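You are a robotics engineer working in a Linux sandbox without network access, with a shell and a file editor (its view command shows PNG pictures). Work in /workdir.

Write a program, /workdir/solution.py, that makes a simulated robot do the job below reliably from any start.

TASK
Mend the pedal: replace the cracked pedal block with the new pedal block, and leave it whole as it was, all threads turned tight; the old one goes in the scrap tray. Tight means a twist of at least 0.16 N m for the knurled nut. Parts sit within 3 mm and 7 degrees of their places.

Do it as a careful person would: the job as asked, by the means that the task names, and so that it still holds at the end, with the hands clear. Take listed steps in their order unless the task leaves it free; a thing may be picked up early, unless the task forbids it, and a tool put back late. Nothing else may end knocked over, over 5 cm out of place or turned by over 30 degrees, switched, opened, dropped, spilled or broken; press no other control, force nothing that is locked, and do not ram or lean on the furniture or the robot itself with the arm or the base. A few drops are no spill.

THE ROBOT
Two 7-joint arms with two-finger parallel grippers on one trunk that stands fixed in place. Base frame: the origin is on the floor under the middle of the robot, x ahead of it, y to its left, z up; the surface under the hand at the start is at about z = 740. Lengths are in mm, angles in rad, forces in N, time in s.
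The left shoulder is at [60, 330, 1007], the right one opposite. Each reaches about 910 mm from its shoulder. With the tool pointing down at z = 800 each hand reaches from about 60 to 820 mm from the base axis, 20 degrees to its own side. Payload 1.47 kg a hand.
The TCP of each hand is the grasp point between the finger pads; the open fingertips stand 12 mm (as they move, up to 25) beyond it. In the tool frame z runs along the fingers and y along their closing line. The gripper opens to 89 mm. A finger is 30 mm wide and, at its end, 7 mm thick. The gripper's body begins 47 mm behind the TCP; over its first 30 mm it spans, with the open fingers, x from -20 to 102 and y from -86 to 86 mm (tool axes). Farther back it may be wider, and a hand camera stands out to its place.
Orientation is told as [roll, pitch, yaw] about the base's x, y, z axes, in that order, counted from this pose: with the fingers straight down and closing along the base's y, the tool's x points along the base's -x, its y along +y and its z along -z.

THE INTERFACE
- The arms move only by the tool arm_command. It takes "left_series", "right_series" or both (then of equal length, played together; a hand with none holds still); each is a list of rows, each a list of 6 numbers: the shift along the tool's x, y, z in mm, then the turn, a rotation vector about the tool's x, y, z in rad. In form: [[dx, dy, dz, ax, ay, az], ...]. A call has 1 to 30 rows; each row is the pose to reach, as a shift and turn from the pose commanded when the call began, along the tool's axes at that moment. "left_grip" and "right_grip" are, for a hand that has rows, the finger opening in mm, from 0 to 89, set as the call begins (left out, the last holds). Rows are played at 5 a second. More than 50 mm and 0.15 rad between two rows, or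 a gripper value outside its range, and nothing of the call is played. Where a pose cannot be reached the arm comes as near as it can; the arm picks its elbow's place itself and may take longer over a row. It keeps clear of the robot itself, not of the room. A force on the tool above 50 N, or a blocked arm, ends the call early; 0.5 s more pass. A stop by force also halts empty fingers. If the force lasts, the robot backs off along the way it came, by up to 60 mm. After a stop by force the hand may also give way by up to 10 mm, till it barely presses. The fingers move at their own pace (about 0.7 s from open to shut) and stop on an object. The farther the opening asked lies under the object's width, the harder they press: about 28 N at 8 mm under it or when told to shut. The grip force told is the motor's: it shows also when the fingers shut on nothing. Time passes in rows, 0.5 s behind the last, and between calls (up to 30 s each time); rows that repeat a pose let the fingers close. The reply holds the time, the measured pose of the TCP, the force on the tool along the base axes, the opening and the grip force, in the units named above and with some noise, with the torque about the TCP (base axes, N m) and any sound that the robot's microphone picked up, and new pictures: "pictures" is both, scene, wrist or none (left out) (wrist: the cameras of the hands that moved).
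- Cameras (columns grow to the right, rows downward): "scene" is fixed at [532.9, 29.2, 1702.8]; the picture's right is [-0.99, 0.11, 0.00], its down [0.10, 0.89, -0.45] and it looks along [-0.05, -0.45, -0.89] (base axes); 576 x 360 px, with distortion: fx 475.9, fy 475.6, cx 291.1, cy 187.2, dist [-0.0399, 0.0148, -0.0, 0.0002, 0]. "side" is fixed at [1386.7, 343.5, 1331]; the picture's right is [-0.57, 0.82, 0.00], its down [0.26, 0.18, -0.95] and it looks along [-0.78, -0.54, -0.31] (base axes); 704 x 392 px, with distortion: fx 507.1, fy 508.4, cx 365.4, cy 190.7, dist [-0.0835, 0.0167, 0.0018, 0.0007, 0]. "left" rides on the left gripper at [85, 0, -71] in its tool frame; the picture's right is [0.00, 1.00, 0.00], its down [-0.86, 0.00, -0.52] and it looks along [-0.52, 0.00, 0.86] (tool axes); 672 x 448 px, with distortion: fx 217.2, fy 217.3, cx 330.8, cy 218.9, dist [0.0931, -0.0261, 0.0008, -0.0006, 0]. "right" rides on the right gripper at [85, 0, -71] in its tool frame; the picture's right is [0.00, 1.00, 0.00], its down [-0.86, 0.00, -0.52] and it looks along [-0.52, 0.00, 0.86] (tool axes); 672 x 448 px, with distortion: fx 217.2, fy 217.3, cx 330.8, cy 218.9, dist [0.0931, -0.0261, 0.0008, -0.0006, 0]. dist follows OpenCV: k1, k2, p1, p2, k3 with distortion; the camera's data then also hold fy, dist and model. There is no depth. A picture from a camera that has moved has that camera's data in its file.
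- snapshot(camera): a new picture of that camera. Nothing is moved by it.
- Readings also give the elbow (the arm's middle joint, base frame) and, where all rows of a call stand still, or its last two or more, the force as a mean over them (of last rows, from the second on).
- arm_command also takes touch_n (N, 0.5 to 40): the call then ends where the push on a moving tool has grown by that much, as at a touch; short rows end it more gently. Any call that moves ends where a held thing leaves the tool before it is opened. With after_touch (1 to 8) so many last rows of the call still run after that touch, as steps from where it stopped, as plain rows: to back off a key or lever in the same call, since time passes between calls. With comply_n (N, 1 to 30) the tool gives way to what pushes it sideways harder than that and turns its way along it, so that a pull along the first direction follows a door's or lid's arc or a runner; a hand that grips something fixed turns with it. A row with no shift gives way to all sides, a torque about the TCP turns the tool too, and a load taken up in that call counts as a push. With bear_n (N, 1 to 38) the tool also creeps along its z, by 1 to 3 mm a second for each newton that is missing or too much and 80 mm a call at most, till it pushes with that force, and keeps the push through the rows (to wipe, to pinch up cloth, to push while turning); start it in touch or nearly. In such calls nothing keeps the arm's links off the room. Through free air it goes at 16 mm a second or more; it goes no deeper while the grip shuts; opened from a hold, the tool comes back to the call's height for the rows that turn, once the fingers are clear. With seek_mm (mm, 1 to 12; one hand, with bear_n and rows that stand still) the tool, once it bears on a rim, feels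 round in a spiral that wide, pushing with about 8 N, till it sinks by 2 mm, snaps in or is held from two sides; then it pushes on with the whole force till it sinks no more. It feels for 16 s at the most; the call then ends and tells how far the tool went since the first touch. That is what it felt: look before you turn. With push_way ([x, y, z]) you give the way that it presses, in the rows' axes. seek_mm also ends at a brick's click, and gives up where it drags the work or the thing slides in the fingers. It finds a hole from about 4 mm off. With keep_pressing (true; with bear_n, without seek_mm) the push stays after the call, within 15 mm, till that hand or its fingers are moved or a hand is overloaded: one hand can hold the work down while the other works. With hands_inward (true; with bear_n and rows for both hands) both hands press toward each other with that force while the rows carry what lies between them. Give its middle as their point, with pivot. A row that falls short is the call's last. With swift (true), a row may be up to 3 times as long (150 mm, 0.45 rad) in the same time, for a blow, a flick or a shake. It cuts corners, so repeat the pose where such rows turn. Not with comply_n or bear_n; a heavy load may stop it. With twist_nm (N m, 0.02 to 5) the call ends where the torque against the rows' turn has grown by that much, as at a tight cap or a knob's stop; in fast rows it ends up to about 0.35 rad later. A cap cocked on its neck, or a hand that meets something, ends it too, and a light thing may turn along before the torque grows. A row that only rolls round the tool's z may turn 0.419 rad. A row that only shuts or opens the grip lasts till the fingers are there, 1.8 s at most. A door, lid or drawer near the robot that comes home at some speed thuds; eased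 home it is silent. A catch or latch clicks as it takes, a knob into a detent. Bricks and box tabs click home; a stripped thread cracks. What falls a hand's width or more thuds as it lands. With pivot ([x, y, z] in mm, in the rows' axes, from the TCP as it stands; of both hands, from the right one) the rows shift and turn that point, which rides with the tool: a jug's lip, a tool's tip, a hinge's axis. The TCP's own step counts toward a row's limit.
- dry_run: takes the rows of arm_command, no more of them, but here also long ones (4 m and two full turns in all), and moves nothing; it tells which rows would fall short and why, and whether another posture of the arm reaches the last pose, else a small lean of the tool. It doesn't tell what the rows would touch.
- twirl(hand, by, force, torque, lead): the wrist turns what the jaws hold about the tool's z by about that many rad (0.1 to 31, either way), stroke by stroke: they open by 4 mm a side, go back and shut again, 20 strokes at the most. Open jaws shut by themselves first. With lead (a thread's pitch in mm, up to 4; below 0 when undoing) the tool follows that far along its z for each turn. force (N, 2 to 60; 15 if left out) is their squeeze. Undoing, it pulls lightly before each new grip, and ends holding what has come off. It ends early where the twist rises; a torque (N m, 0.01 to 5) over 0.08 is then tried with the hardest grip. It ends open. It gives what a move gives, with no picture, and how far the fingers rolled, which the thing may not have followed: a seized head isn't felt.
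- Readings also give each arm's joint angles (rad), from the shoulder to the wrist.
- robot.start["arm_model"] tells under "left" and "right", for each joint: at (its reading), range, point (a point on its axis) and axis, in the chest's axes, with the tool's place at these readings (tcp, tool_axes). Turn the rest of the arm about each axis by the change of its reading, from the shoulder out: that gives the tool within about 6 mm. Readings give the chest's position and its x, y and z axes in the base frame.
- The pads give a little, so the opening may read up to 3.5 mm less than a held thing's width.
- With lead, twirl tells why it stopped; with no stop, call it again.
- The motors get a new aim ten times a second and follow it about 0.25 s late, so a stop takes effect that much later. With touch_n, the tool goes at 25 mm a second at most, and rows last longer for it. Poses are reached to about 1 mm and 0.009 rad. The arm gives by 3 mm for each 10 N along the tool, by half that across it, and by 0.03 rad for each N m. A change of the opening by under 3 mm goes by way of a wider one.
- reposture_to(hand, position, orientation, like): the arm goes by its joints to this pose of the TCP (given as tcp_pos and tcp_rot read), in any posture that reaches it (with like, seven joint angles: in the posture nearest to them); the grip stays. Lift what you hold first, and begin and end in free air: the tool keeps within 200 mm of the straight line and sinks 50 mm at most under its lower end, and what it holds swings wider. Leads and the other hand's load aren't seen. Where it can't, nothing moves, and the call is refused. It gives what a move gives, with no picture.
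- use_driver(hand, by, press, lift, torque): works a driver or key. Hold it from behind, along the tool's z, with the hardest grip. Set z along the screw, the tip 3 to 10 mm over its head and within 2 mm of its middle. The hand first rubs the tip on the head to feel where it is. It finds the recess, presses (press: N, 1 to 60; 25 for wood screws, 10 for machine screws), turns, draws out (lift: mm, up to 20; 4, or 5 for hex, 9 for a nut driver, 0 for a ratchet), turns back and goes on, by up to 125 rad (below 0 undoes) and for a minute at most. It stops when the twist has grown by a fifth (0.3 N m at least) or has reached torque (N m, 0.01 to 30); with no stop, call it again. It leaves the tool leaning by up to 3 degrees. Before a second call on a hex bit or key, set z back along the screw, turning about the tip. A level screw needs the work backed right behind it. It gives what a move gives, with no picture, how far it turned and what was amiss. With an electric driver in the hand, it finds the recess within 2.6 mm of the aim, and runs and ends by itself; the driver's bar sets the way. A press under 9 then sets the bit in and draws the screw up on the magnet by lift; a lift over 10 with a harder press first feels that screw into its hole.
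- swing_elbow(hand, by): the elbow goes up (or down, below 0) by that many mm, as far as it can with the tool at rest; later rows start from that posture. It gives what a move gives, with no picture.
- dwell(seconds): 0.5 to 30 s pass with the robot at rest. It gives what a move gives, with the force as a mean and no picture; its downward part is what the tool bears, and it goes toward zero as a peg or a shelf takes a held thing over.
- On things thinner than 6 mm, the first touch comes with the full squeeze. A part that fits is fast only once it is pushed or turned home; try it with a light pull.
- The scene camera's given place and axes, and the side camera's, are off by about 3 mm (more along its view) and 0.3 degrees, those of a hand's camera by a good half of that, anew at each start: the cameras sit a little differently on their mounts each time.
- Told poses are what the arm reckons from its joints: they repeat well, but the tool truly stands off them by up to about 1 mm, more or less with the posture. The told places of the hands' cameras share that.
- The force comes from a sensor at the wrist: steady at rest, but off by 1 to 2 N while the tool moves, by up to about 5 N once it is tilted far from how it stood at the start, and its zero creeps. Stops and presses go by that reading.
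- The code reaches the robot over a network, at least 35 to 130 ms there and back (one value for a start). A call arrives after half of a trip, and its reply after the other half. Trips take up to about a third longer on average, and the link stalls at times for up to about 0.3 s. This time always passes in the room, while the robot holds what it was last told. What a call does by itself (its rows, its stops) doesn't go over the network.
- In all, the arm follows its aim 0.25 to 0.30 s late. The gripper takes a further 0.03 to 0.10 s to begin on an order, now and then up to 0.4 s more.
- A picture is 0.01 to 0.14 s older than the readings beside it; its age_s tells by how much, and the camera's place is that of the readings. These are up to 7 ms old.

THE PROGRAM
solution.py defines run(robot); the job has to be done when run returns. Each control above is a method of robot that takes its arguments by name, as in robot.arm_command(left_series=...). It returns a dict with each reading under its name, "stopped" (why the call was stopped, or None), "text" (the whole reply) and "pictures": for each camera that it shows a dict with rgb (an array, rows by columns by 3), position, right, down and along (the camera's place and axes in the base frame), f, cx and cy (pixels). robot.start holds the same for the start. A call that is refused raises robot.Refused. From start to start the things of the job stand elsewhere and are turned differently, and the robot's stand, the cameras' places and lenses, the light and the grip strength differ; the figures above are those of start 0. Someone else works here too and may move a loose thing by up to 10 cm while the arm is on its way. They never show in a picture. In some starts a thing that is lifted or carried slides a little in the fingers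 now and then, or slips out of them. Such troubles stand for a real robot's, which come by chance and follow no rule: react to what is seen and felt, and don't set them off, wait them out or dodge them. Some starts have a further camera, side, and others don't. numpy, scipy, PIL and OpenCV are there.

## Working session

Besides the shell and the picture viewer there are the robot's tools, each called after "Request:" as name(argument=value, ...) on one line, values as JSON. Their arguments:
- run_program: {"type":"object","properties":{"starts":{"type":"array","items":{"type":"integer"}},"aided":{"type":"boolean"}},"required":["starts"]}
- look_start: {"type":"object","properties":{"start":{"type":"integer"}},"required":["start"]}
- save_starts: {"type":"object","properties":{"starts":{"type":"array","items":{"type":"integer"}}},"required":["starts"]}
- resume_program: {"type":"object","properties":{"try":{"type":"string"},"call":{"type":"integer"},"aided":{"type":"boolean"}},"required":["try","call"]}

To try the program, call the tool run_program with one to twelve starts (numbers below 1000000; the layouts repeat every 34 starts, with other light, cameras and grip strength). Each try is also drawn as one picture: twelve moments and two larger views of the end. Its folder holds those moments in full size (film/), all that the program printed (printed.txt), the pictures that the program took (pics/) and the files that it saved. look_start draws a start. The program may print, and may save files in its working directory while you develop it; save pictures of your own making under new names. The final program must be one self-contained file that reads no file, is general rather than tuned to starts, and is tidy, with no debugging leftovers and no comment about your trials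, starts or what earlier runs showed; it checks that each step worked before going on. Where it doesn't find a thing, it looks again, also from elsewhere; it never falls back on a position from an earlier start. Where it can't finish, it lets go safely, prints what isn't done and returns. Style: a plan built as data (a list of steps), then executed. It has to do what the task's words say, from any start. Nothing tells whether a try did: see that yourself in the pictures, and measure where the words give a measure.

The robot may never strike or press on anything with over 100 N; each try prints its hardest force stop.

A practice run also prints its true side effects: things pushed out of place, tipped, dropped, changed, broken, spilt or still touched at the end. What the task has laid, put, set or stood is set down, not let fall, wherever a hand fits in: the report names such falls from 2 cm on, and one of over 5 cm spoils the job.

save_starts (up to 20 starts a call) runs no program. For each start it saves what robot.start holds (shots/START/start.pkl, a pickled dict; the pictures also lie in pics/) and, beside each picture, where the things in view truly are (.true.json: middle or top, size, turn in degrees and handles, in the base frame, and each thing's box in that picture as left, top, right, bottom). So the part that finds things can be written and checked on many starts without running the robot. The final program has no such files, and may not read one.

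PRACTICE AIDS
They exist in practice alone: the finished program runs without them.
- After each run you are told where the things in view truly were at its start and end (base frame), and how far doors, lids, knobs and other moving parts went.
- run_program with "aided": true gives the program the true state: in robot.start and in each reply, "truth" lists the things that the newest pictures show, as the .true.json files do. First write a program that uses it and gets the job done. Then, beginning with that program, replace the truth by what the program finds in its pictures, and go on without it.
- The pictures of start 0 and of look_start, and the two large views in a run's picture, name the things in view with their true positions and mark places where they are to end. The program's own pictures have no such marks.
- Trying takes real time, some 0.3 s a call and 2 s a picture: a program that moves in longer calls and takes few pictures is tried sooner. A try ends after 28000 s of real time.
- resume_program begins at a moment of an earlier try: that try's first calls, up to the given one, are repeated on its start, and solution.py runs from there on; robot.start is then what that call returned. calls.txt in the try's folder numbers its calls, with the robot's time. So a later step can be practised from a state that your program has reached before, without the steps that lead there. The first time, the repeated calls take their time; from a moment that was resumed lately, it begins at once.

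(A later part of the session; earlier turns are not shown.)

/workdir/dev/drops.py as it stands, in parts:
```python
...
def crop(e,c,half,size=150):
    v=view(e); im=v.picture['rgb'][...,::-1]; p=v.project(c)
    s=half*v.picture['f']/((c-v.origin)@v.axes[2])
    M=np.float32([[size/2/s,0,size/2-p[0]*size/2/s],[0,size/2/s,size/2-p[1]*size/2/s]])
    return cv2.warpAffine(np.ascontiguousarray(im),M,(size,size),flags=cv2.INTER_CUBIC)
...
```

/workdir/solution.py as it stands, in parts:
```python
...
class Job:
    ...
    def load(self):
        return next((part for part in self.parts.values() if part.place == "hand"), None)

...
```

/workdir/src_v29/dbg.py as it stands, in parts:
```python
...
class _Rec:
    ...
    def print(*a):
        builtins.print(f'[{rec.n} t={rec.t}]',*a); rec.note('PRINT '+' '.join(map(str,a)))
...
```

Request:
run_program(starts=[286,287,288,289,290,291,292,293,294,295,296,297])

```text
start 286: the program ran to its end; ended at 637 s after 278 calls; force stops 0; side effects: none; picture: runs/043_start286/film.png
truly, at the start (base frame, mm): pedal block middle [653.0, 30.0, 826.0], turned -135.0 degrees; pedal block middle [783.0, 140.0, 776.0], turned 22.0 degrees; pedal barrel middle [629.0, 7.0, 825.0], turned -135.0 degrees; pedal end plate middle [629.0, 7.0, 870.0], turned -135.0 degrees; knurled nut middle [653.0, 30.0, 874.0], turned -135.0 degrees; knurled nut middle [606.0, -16.0, 874.0], turned -135.0 degrees; cracked pedal block middle [606.0, -16.0, 826.0], turned -135.0 degrees; scrap tray top [446.0, -29.0, 744.0], turned -158.0 degrees; scrap tray middle [446.0, -29.0, 755.0], turned -158.0 degrees; leaflet middle [741.0, -154.0, 873.0], turned -136.0 degrees
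truly, at the end (base frame, mm): pedal block middle [653.0, 30.0, 826.0], turned -135.0 degrees; pedal block middle [606.0, -16.0, 826.0], turned 45.0 degrees; pedal barrel middle [629.0, 7.0, 825.0], turned -135.0 degrees; pedal end plate middle [629.0, 7.0, 870.0], turned -135.0 degrees; knurled nut middle [653.0, 30.0, 874.0], turned 10.0 degrees; knurled nut middle [606.0, -16.0, 874.0], turned 25.0 degrees; cracked pedal block middle [446.0, -29.0, 780.0], turned -152.0 degrees; scrap tray top [447.0, -29.0, 744.0], turned -158.0 degrees; leaflet middle [741.0, -154.0, 873.0], turned -136.0 degrees; scrap tray middle [447.0, -29.0, 755.0], turned -158.0 degrees; saddle washer middle [803.0, 284.0, 758.0], turned -135.0 degrees
The pedal is mended, and the cracked block is in the scrap tray.

start 287: the program ran to its end; ended at 567 s after 258 calls; force stops 0; side effects: none; picture: runs/043_start287/film.png
truly, at the start (base frame, mm): pedal block middle [490.0, 583.0, 826.0], turned -90.0 degrees; pedal block middle [534.0, 686.0, 776.0], turned 33.0 degrees; pedal barrel middle [490.0, 550.0, 825.0], turned -90.0 degrees; pedal end plate middle [490.0, 550.0, 870.0], turned -90.0 degrees; knurled nut middle [490.0, 583.0, 874.0], turned -90.0 degrees; knurled nut middle [490.0, 517.0, 874.0], turned -90.0 degrees; cracked pedal block middle [490.0, 517.0, 826.0], turned -90.0 degrees; scrap tray top [386.0, 356.0, 744.0], turned -93.0 degrees; scrap tray middle [386.0, 356.0, 755.0], turned -93.0 degrees; leaflet middle [681.0, 513.0, 873.0], turned -94.0 degrees
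truly, at the end (base frame, mm): pedal block middle [490.0, 583.0, 826.0], turned -90.0 degrees; pedal block middle [491.0, 516.0, 826.0], turned 90.0 degrees; pedal barrel middle [490.0, 550.0, 825.0], turned -90.0 degrees; pedal end plate middle [490.0, 550.0, 870.0], turned -90.0 degrees; knurled nut middle [490.0, 583.0, 874.0], turned -106.0 degrees; knurled nut middle [490.0, 517.0, 874.0], turned -146.0 degrees; cracked pedal block middle [385.0, 351.0, 780.0], turned -105.0 degrees; scrap tray top [386.0, 356.0, 744.0], turned -93.0 degrees; leaflet middle [681.0, 513.0, 873.0], turned -94.0 degrees; scrap tray middle [386.0, 356.0, 755.0], turned -93.0 degrees
The pedal is mended, and the cracked block is in the scrap tray.

start 288: the program ran to its end; ended at 596 s after 264 calls; force stops 0; side effects: none; picture: runs/043_start288/film.png
truly, at the start (base frame, mm): pedal block middle [653.0, 101.0, 826.0], turned -135.0 degrees; pedal block middle [716.0, 216.0, 776.0], turned -136.0 degrees; pedal barrel middle [629.0, 78.0, 825.0], turned -135.0 degrees; pedal end plate middle [629.0, 78.0, 870.0], turned -135.0 degrees; knurled nut middle [653.0, 101.0, 874.0], turned -135.0 degrees; knurled nut middle [606.0, 54.0, 874.0], turned -135.0 degrees; cracked pedal block middle [606.0, 54.0, 826.0], turned -135.0 degrees; scrap tray top [501.0, -11.0, 744.0], turned -131.0 degrees; scrap tray middle [501.0, -11.0, 755.0], turned -131.0 degrees
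truly, at the end (base frame, mm): pedal block middle [653.0, 101.0, 826.0], turned -135.0 degrees; pedal block middle [606.0, 54.0, 826.0], turned -45.0 degrees; pedal barrel middle [629.0, 78.0, 825.0], turned -135.0 degrees; pedal end plate middle [629.0, 77.0, 870.0], turned -135.0 degrees; knurled nut middle [653.0, 101.0, 874.0], turned 54.0 degrees; knurled nut middle [606.0, 54.0, 874.0], turned -3.0 degrees; cracked pedal block middle [502.0, -12.0, 780.0], turned 142.0 degrees; scrap tray top [501.0, -11.0, 744.0], turned -131.0 degrees; leaflet middle [752.0, -59.0, 873.0], turned -140.0 degrees; scrap tray middle [501.0, -11.0, 755.0], turned -131.0 degrees
The pedal is mended, and the cracked block is in the scrap tray.

start 289: the program ran to its end; ended at 604 s after 263 calls; force stops 0; side effects: none; picture: runs/043_start289/film.png
truly, at the start (base frame, mm): pedal block middle [582.0, 101.0, 826.0], turned -135.0 degrees; pedal block middle [481.0, 237.0, 776.0], turned 79.0 degrees; pedal barrel middle [559.0, 78.0, 825.0], turned -135.0 degrees; pedal end plate middle [559.0, 78.0, 870.0], turned -135.0 degrees; knurled nut middle [582.0, 101.0, 874.0], turned -135.0 degrees; knurled nut middle [535.0, 54.0, 874.0], turned -135.0 degrees; cracked pedal block middle [535.0, 54.0, 826.0], turned -135.0 degrees; scrap tray top [449.0, -36.0, 744.0], turned -117.0 degrees; scrap tray middle [449.0, -36.0, 755.0], turned -117.0 degrees
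truly, at the end (base frame, mm): pedal block middle [582.0, 101.0, 826.0], turned -135.0 degrees; pedal block middle [535.0, 54.0, 826.0], turned 135.0 degrees; pedal barrel middle [559.0, 78.0, 825.0], turned -135.0 degrees; pedal end plate middle [558.0, 78.0, 870.0], turned -135.0 degrees; knurled nut middle [582.0, 101.0, 874.0], turned 1.0 degrees; knurled nut middle [535.0, 54.0, 874.0], turned 48.0 degrees; cracked pedal block middle [449.0, -38.0, 780.0], turned 65.0 degrees; scrap tray top [449.0, -36.0, 744.0], turned -117.0 degrees; leaflet middle [738.0, -36.0, 873.0], turned -135.0 degrees; scrap tray middle [449.0, -36.0, 755.0], turned -117.0 degrees; saddle washer middle [732.0, 354.0, 758.0], turned -135.0 degrees
The pedal is mended, and the cracked block is in the scrap tray.

start 290: the program ran to its end; ended at 959 s after 517 calls; force stops 0; side effects: none; picture: runs/043_start290/film.png
truly, at the start (base frame, mm): pedal block middle [617.0, 136.0, 826.0], turned -135.0 degrees; pedal block middle [484.0, 155.0, 776.0], turned -86.0 degrees; pedal barrel middle [594.0, 113.0, 825.0], turned -135.0 degrees; pedal end plate middle [594.0, 113.0, 870.0], turned -135.0 degrees; knurled nut middle [617.0, 136.0, 874.0], turned -135.0 degrees; knurled nut middle [571.0, 90.0, 874.0], turned -135.0 degrees; cracked pedal block middle [571.0, 90.0, 826.0], turned -135.0 degrees; scrap tray top [457.0, 2.0, 744.0], turned -127.0 degrees; scrap tray middle [457.0, 2.0, 755.0], turned -127.0 degrees
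truly, at the end (base frame, mm): pedal block middle [617.0, 136.0, 826.0], turned -135.0 degrees; pedal block middle [570.0, 90.0, 826.0], turned 45.0 degrees; pedal barrel middle [594.0, 113.0, 825.0], turned -135.0 degrees; pedal end plate middle [594.0, 113.0, 870.0], turned -135.0 degrees; knurled nut middle [617.0, 136.0, 874.0], turned 89.0 degrees; knurled nut middle [571.0, 90.0, 874.0], turned 71.0 degrees; cracked pedal block middle [457.0, 1.0, 780.0], turned 141.0 degrees; scrap tray top [457.0, 2.0, 744.0], turned -127.0 degrees; leaflet middle [748.0, 9.0, 873.0], turned -137.0 degrees; scrap tray middle [457.0, 2.0, 755.0], turned -127.0 degrees
take off the first nut: the first nut has left the fingers
put on the end plate: the end plate has left the fingers
put on the end plate: the fingers missed the end plate
put on the end plate: the end plate has left the fingers
put on the end plate: the end plate has left the fingers
screw on the first nut: the first nut has left the fingers
screw on the first nut: the first nut has left the fingers
The pedal is mended, and the cracked block is in the scrap tray.

start 291: the program ran to its end; ended at 599 s after 273 calls; force stops 0; side effects: none; picture: runs/043_start291/film.png
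truly, at the start (base frame, mm): pedal block middle [653.0, 30.0, 826.0], turned -135.0 degrees; pedal block middle [615.0, 155.0, 776.0], turned -48.0 degrees; pedal barrel middle [629.0, 7.0, 825.0], turned -135.0 degrees; pedal end plate middle [629.0, 7.0, 870.0], turned -135.0 degrees; knurled nut middle [653.0, 30.0, 874.0], turned -135.0 degrees; knurled nut middle [606.0, -16.0, 874.0], turned -135.0 degrees; cracked pedal block middle [606.0, -16.0, 826.0], turned -135.0 degrees; scrap tray top [447.0, -37.0, 744.0], turned -110.0 degrees; scrap tray middle [447.0, -37.0, 755.0], turned -110.0 degrees
truly, at the end (base frame, mm): pedal block middle [653.0, 30.0, 826.0], turned -135.0 degrees; pedal block middle [606.0, -16.0, 826.0], turned -45.0 degrees; pedal barrel middle [629.0, 7.0, 825.0], turned -135.0 degrees; pedal end plate middle [630.0, 7.0, 870.0], turned -135.0 degrees; knurled nut middle [653.0, 30.0, 874.0], turned 15.0 degrees; knurled nut middle [606.0, -16.0, 874.0], turned 84.0 degrees; cracked pedal block middle [447.0, -36.0, 780.0], turned 80.0 degrees; scrap tray top [447.0, -37.0, 744.0], turned -110.0 degrees; leaflet middle [777.0, -86.0, 873.0], turned -138.0 degrees; scrap tray middle [447.0, -37.0, 755.0], turned -110.0 degrees; saddle washer middle [803.0, 284.0, 758.0], turned -135.0 degrees
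take off the end plate: the end plate has left the fingers
The pedal is mended, and the cracked block is in the scrap tray.

start 292: the program ran to its end; ended at 787 s after 354 calls; force stops 0; side effects: none; picture: runs/043_start292/film.png
truly, at the start (base frame, mm): pedal block middle [582.0, 101.0, 826.0], turned -135.0 degrees; pedal block middle [485.0, 178.0, 776.0], turned 26.0 degrees; pedal barrel middle [559.0, 78.0, 825.0], turned -135.0 degrees; pedal end plate middle [559.0, 78.0, 870.0], turned -135.0 degrees; knurled nut middle [582.0, 101.0, 874.0], turned -135.0 degrees; knurled nut middle [535.0, 54.0, 874.0], turned -135.0 degrees; cracked pedal block middle [535.0, 54.0, 826.0], turned -135.0 degrees; scrap tray top [406.0, 61.0, 744.0], turned -164.0 degrees; scrap tray middle [406.0, 61.0, 755.0], turned -164.0 degrees; leaflet middle [686.0, -72.0, 873.0], turned -132.0 degrees
truly, at the end (base frame, mm): pedal block middle [582.0, 101.0, 826.0], turned -135.0 degrees; pedal block middle [535.0, 54.0, 826.0], turned 45.0 degrees; pedal barrel middle [559.0, 78.0, 825.0], turned -135.0 degrees; pedal end plate middle [559.0, 77.0, 870.0], turned -135.0 degrees; knurled nut middle [582.0, 101.0, 874.0], turned -9.0 degrees; knurled nut middle [535.0, 54.0, 874.0], turned 64.0 degrees; cracked pedal block middle [408.0, 60.0, 780.0], turned 114.0 degrees; scrap tray top [406.0, 61.0, 744.0], turned -164.0 degrees; leaflet middle [686.0, -72.0, 873.0], turned -132.0 degrees; scrap tray middle [406.0, 61.0, 755.0], turned -164.0 degrees; saddle washer middle [732.0, 354.0, 758.0], turned -135.0 degrees
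screw on the first nut: the first nut has left the fingers
screw on the first nut: the first nut isn't between the fingers
The pedal is mended, and the cracked block is in the scrap tray.

start 293: the program ran to its end; ended at 586 s after 262 calls; force stops 0; side effects: none; picture: runs/043_start293/film.png
truly, at the start (base frame, mm): pedal block middle [653.0, 101.0, 826.0], turned -135.0 degrees; pedal block middle [592.0, 159.0, 776.0], turned 24.0 degrees; pedal barrel middle [629.0, 78.0, 825.0], turned -135.0 degrees; pedal end plate middle [629.0, 78.0, 870.0], turned -135.0 degrees; knurled nut middle [653.0, 101.0, 874.0], turned -135.0 degrees; knurled nut middle [606.0, 54.0, 874.0], turned -135.0 degrees; cracked pedal block middle [606.0, 54.0, 826.0], turned -135.0 degrees; scrap tray top [489.0, 16.0, 744.0], turned -150.0 degrees; scrap tray middle [489.0, 16.0, 755.0], turned -150.0 degrees
truly, at the end (base frame, mm): pedal block middle [653.0, 101.0, 826.0], turned -135.0 degrees; pedal block middle [606.0, 54.0, 826.0], turned -45.0 degrees; pedal barrel middle [629.0, 78.0, 825.0], turned -135.0 degrees; pedal end plate middle [629.0, 77.0, 870.0], turned -135.0 degrees; knurled nut middle [653.0, 101.0, 874.0], turned 9.0 degrees; knurled nut middle [606.0, 54.0, 874.0], turned 12.0 degrees; cracked pedal block middle [490.0, 15.0, 780.0], turned 115.0 degrees; scrap tray top [489.0, 16.0, 744.0], turned -150.0 degrees; leaflet middle [769.0, -28.0, 873.0], turned -138.0 degrees; scrap tray middle [489.0, 16.0, 755.0], turned -150.0 degrees; saddle washer middle [803.0, 354.0, 758.0], turned -135.0 degrees
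The pedal is mended, and the cracked block is in the scrap tray.

start 294: the program ran to its end; ended at 575 s after 259 calls; force stops 0; side effects: none; picture: runs/043_start294/film.png
truly, at the start (base frame, mm): pedal block middle [490.0, 583.0, 826.0], turned -90.0 degrees; pedal block middle [471.0, 659.0, 776.0], turned 36.0 degrees; pedal barrel middle [490.0, 550.0, 825.0], turned -90.0 degrees; pedal end plate middle [490.0, 550.0, 870.0], turned -90.0 degrees; knurled nut middle [490.0, 583.0, 874.0], turned -90.0 degrees; knurled nut middle [490.0, 517.0, 874.0], turned -90.0 degrees; cracked pedal block middle [490.0, 517.0, 826.0], turned -90.0 degrees; scrap tray top [387.0, 377.0, 744.0], turned -77.0 degrees; scrap tray middle [387.0, 377.0, 755.0], turned -77.0 degrees; leaflet middle [652.0, 548.0, 873.0], turned -89.0 degrees
truly, at the end (base frame, mm): pedal block middle [490.0, 583.0, 826.0], turned -90.0 degrees; pedal block middle [491.0, 517.0, 826.0], turned 0.0 degrees; pedal barrel middle [490.0, 550.0, 825.0], turned -90.0 degrees; pedal end plate middle [491.0, 550.0, 870.0], turned -90.0 degrees; knurled nut middle [490.0, 583.0, 874.0], turned -139.0 degrees; knurled nut middle [490.0, 517.0, 874.0], turned -126.0 degrees; cracked pedal block middle [388.0, 375.0, 780.0], turned -172.0 degrees; scrap tray top [387.0, 377.0, 744.0], turned -77.0 degrees; leaflet middle [652.0, 548.0, 873.0], turned -89.0 degrees; scrap tray middle [387.0, 377.0, 755.0], turned -77.0 degrees
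The pedal is mended, and the cracked block is in the scrap tray.

start 295: the program ran to its end; ended at 625 s after 287 calls; force stops 0; side effects: none; picture: runs/043_start295/film.png
truly, at the start (base frame, mm): pedal block middle [688.0, 66.0, 826.0], turned -135.0 degrees; pedal block middle [781.0, 79.0, 776.0], turned 104.0 degrees; pedal barrel middle [665.0, 42.0, 825.0], turned -135.0 degrees; pedal end plate middle [665.0, 42.0, 870.0], turned -135.0 degrees; knurled nut middle [688.0, 66.0, 874.0], turned -135.0 degrees; knurled nut middle [641.0, 19.0, 874.0], turned -135.0 degrees; cracked pedal block middle [641.0, 19.0, 826.0], turned -135.0 degrees; scrap tray top [596.0, 115.0, 744.0], turned 133.0 degrees; scrap tray middle [596.0, 115.0, 755.0], turned 133.0 degrees; leaflet middle [794.0, -113.0, 873.0], turned -134.0 degrees; saddle wing nut middle [793.0, 363.0, 760.0], turned -45.0 degrees
truly, at the end (base frame, mm): pedal block middle [688.0, 66.0, 826.0], turned -135.0 degrees; pedal block middle [642.0, 19.0, 826.0], turned -135.0 degrees; pedal barrel middle [665.0, 42.0, 825.0], turned -135.0 degrees; pedal end plate middle [665.0, 42.0, 870.0], turned -135.0 degrees; knurled nut middle [688.0, 66.0, 874.0], turned 19.0 degrees; knurled nut middle [641.0, 19.0, 874.0], turned 12.0 degrees; cracked pedal block middle [596.0, 114.0, 780.0], turned -173.0 degrees; scrap tray top [596.0, 115.0, 744.0], turned 133.0 degrees; scrap tray middle [596.0, 115.0, 755.0], turned 133.0 degrees; leaflet middle [794.0, -113.0, 873.0], turned -134.0 degrees; saddle washer middle [838.0, 319.0, 758.0], turned -135.0 degrees
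The pedal is mended, and the cracked block is in the scrap tray.

start 296: the program ran to its end; ended at 607 s after 261 calls; force stops 0; side effects: none; picture: runs/043_start296/film.png
truly, at the start (base frame, mm): pedal block middle [617.0, 66.0, 826.0], turned -135.0 degrees; pedal block middle [689.0, 190.0, 776.0], turned 0.0 degrees; pedal barrel middle [594.0, 42.0, 825.0], turned -135.0 degrees; pedal end plate middle [594.0, 42.0, 870.0], turned -135.0 degrees; knurled nut middle [617.0, 66.0, 874.0], turned -135.0 degrees; knurled nut middle [571.0, 19.0, 874.0], turned -135.0 degrees; cracked pedal block middle [571.0, 19.0, 826.0], turned -135.0 degrees; scrap tray top [458.0, -38.0, 744.0], turned -136.0 degrees; scrap tray middle [458.0, -38.0, 755.0], turned -136.0 degrees
truly, at the end (base frame, mm): pedal block middle [617.0, 66.0, 826.0], turned -135.0 degrees; pedal block middle [571.0, 19.0, 826.0], turned 45.0 degrees; pedal barrel middle [594.0, 42.0, 825.0], turned -135.0 degrees; pedal end plate middle [594.0, 42.0, 870.0], turned -135.0 degrees; knurled nut middle [617.0, 66.0, 874.0], turned -108.0 degrees; knurled nut middle [571.0, 19.0, 874.0], turned 13.0 degrees; cracked pedal block middle [457.0, -38.0, 780.0], turned 137.0 degrees; scrap tray top [458.0, -38.0, 744.0], turned -136.0 degrees; leaflet middle [718.0, -91.0, 873.0], turned -132.0 degrees; scrap tray middle [458.0, -38.0, 755.0], turned -136.0 degrees; saddle washer middle [767.0, 319.0, 758.0], turned -135.0 degrees
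The pedal is mended, and the cracked block is in the scrap tray.

start 297: the program ran to its end; ended at 1441 s after 696 calls; force stops 0; side effects: none; picture: runs/043_start297/film.png
truly, at the start (base frame, mm): pedal block middle [582.0, 172.0, 826.0], turned -135.0 degrees; pedal block middle [593.0, 427.0, 776.0], turned 161.0 degrees; pedal barrel middle [559.0, 148.0, 825.0], turned -135.0 degrees; pedal end plate middle [559.0, 148.0, 870.0], turned -135.0 degrees; knurled nut middle [582.0, 172.0, 874.0], turned -135.0 degrees; knurled nut middle [535.0, 125.0, 874.0], turned -135.0 degrees; cracked pedal block middle [535.0, 125.0, 826.0], turned -135.0 degrees; scrap tray top [405.0, 64.0, 744.0], turned -147.0 degrees; scrap tray middle [405.0, 64.0, 755.0], turned -147.0 degrees
truly, at the end (base frame, mm): pedal block middle [582.0, 172.0, 826.0], turned -135.0 degrees; pedal block middle [535.0, 125.0, 826.0], turned -135.0 degrees; pedal barrel middle [559.0, 148.0, 825.0], turned -135.0 degrees; pedal end plate middle [559.0, 148.0, 870.0], turned -135.0 degrees; knurled nut middle [582.0, 172.0, 874.0], turned 72.0 degrees; knurled nut middle [535.0, 125.0, 874.0], turned 40.0 degrees; cracked pedal block middle [403.0, 64.0, 780.0], turned 128.0 degrees; scrap tray top [405.0, 64.0, 744.0], turned -147.0 degrees; leaflet middle [717.0, 48.0, 873.0], turned -133.0 degrees; scrap tray middle [405.0, 64.0, 755.0], turned -147.0 degrees
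take off the second nut: the second nut has left the fingers
take off the second nut: the second nut is nowhere to be seen
take off the second nut: the second nut isn't seen standing anywhere
take off the second nut: the second nut has left the fingers
take off the second nut: the second nut has left the fingers
put on the end plate: the end plate has left the fingers
put on the end plate: the end plate has left the fingers
screw on the second nut: the second nut has left the fingers
screw on the second nut: the second nut isn't between the fingers
The pedal is mended, and the cracked block is in the scrap tray.
```

View /workdir/runs/043_start297/film.png

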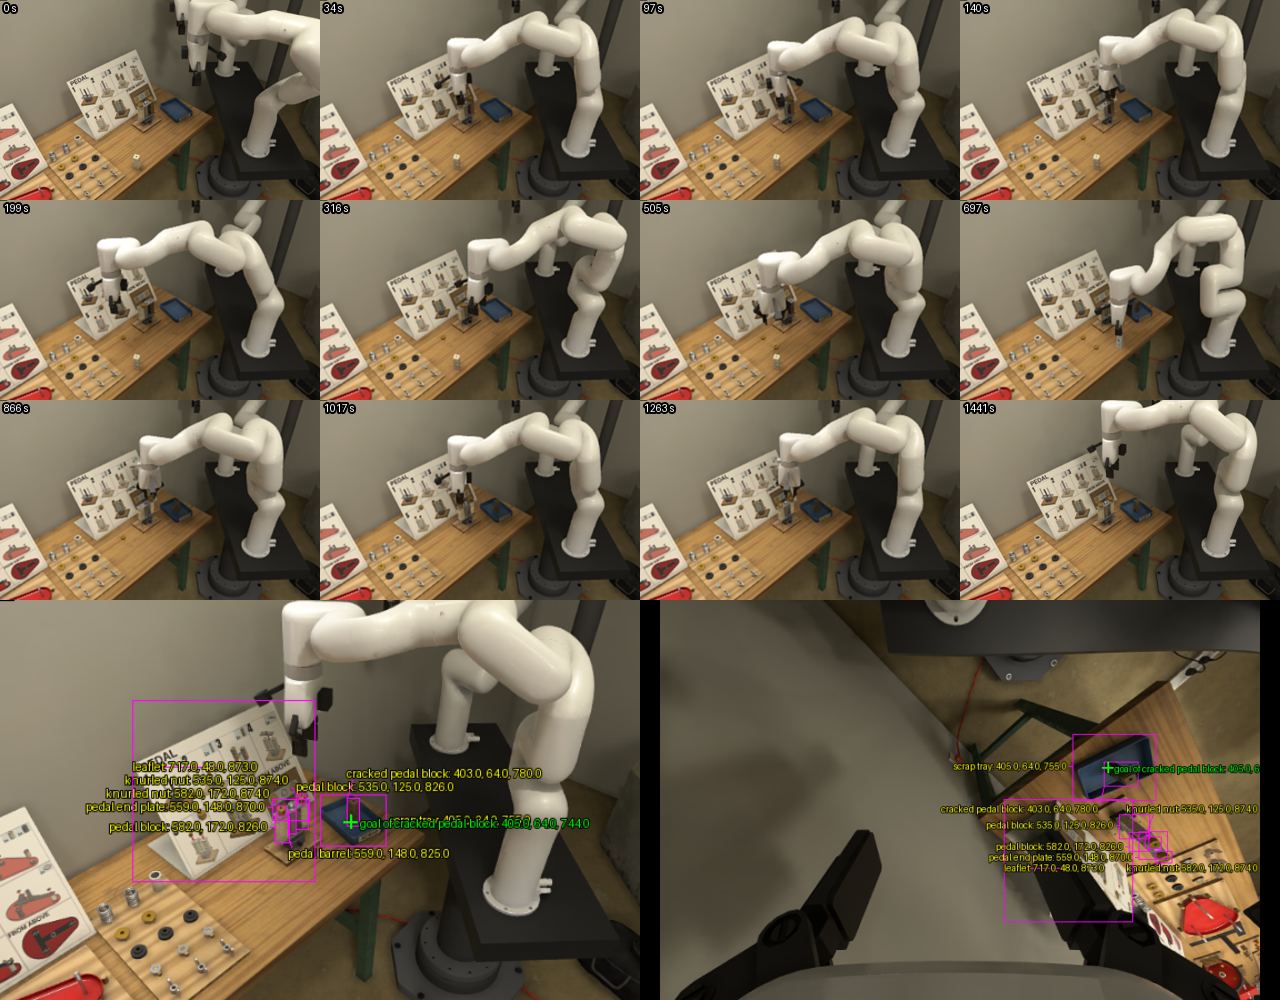

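```bash
cd /workdir && python - <<'E'
import glob,json,os,numpy as np
from PIL import Image,ImageDraw
ims=[]
for s in range(286,298):
    f=sorted(glob.glob(f'runs/043_start{s}/pics/*_left.png'))[-1]
    im=Image.open(f).convert('RGB').crop((186,60,486,300)).resize((450,360),Image.LANCZOS); ImageDraw.Draw(im).text((4,4),str(s),fill=(255,0,255)); ims.append(im)
m=Image.new('RGB',(450*4,360*3))
for i,im in enumerate(ims): m.paste(im,((i%4)*450,(i//4)*360))
m.save('/tmp/ends.png')
for f in sorted(glob.glob('runs/043_start297/pics/*_left.json'))[:60]:
    d=json.load(open(f)); p=np.array(d['position']); a=np.array(d['along']); q=p+a*(750-p[2])/a[2]
    print(os.path.basename(f)[:3],p.round(),q.round()[:2],end=' | ')
E
cmp solution.py final_v29.py && echo same
```

```text
000 [ 276.  290. 1177.] [533. 290.] | 005 [ 634.  121. 1113.] [427. 196.] | 009 [ 500.   88. 1006.] [609. 196.] | 012 [ 620.   87. 1006.] [510. 197.] | 016 [ 621.  207. 1006.] [512.  98.] | 027 [ 601.  134. 1032.] [440. 190.] | 066 [ 746.  287. 1005.] [603. 230.] | 111 [ 643.  193. 1032.] [713. 347.] | 115 [ 762.  263. 1031.] [593. 278.] | 118 [ 658.  353. 1032.] [697. 187.] | 124 [630. 178. 907.] [671. 264.] | 131 [751. 245. 878.] [675. 254.] | 137 [650. 339. 877.] [666. 263.] | 143 [ 660.  366. 1031.] [682. 535.] | 146 [ 755.  467. 1032.] [585. 434.] | 149 [ 629.  524. 1032.] [714. 377.] | 153 [ 557.   54. 1031.] [667. 184.] | 156 [ 692.   89. 1032.] [532. 149.] | 159 [ 615.  204. 1032.] [608.  32.] | 163 [ 464.  209. 1032.] [533. 365.] | 166 [ 583.  279. 1032.] [413. 297.] | 169 [ 478.  371. 1031.] [517. 204.] | 173 [ 594.   38. 1031.] [444. 120.] | 175 [ 651.  137. 1032.] [490. 189.] | 177 [ 515.  -50. 1032.] [384.  58.] | 179 [ 511.   78. 1031.] [361. 162.] | 182 [ 505.   82. 1002.] [600. 200.] | 186 [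 638.  119. 1001.] [496. 171.] | 189 [ 560.  234. 1000.] [557.  81.] | 202 [ 774.  334. 1027.] [682. 288.] | 207 [ 681.  223. 1033.] [742. 382.] | 211 [ 796.  299. 1032.] [625. 307.] | 214 [ 687.  384. 1032.] [735. 221.] | 220 [578. 182. 912.] [620. 270.] | 226 [699. 248. 942.] [584. 263.] | 232 [597. 343. 882.] [613. 264.] | 247 [ 656.  328. 1042.] [825. 328.] | 253 [ 648.  247. 1032.] [705. 407.] | 256 [ 762.  328. 1031.] [590. 328.] | 259 [ 649.  408. 1031.] [702. 247.] | 265 [574. 238. 877.] [600. 311.] | 271 [689. 317. 878.] [611. 319.] | 277 [578. 400. 878.] [601. 326.] | 289 [ 582.  257. 1004.] [432. 277.] | 305 [ 456.   -3. 1040.] [346. 135.] | 307 [456.  -3. 937.] [385.  86.] | 314 [456.  -4. 997.] [363. 115.] | 317 [674. 397. 996.] [532. 446.] | 319 [673. 398. 932.] [569. 434.] | 323 [673. 398. 878.] [600. 424.] | 338 [581. 256. 998.] [433. 276.] | 340 [582. 256. 876.] [507. 266.] | 344 [582. 255. 842.] [527. 264.] | 350 [ 461.  191. 1032.] [538. 342.] | 353 [ 583.  255. 1031.] [414. 278.] | 356 [ 484.  350. 1031.] [514. 182.] | 362 [459. 192. 875.] [493. 259.] | 368 [582. 256. 874.] [507. 267.] | 374 [482. 352. 874.] [496. 278.] | 378 [582. 257. 998.] [433. 275.] | same
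```

View /tmp/ends.png

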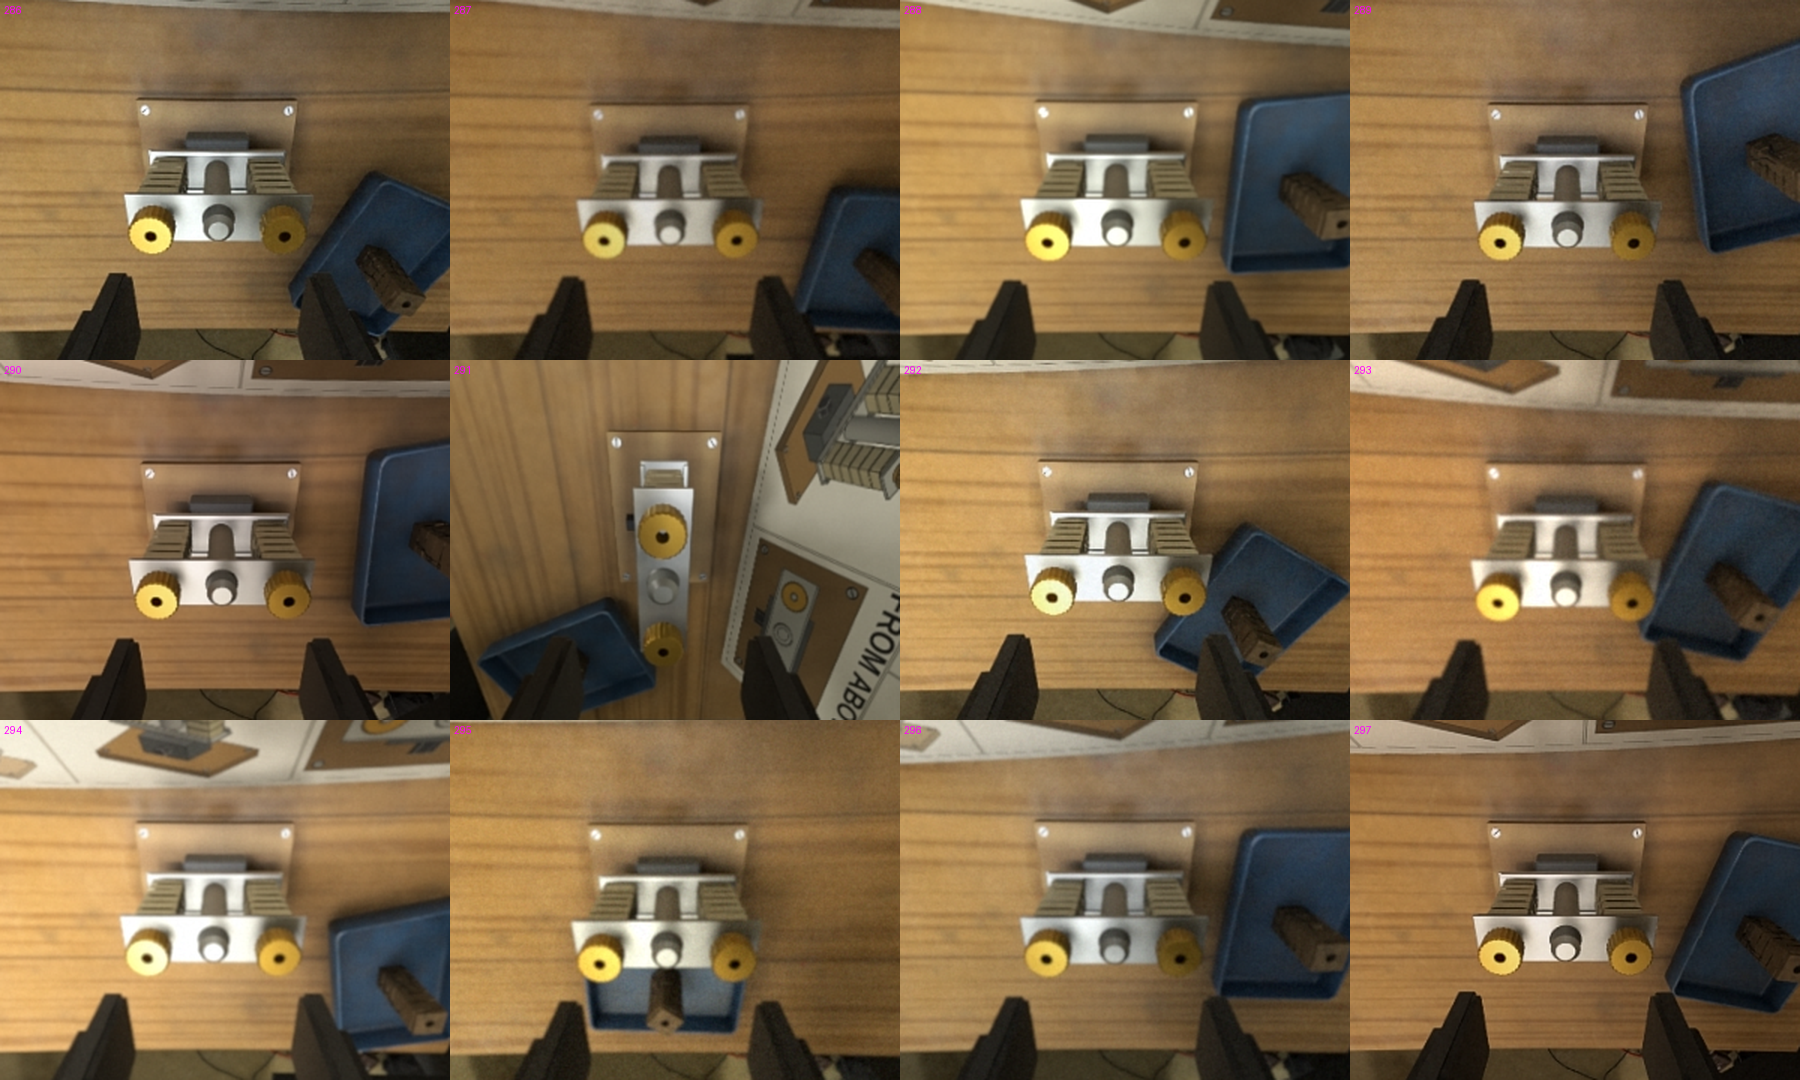

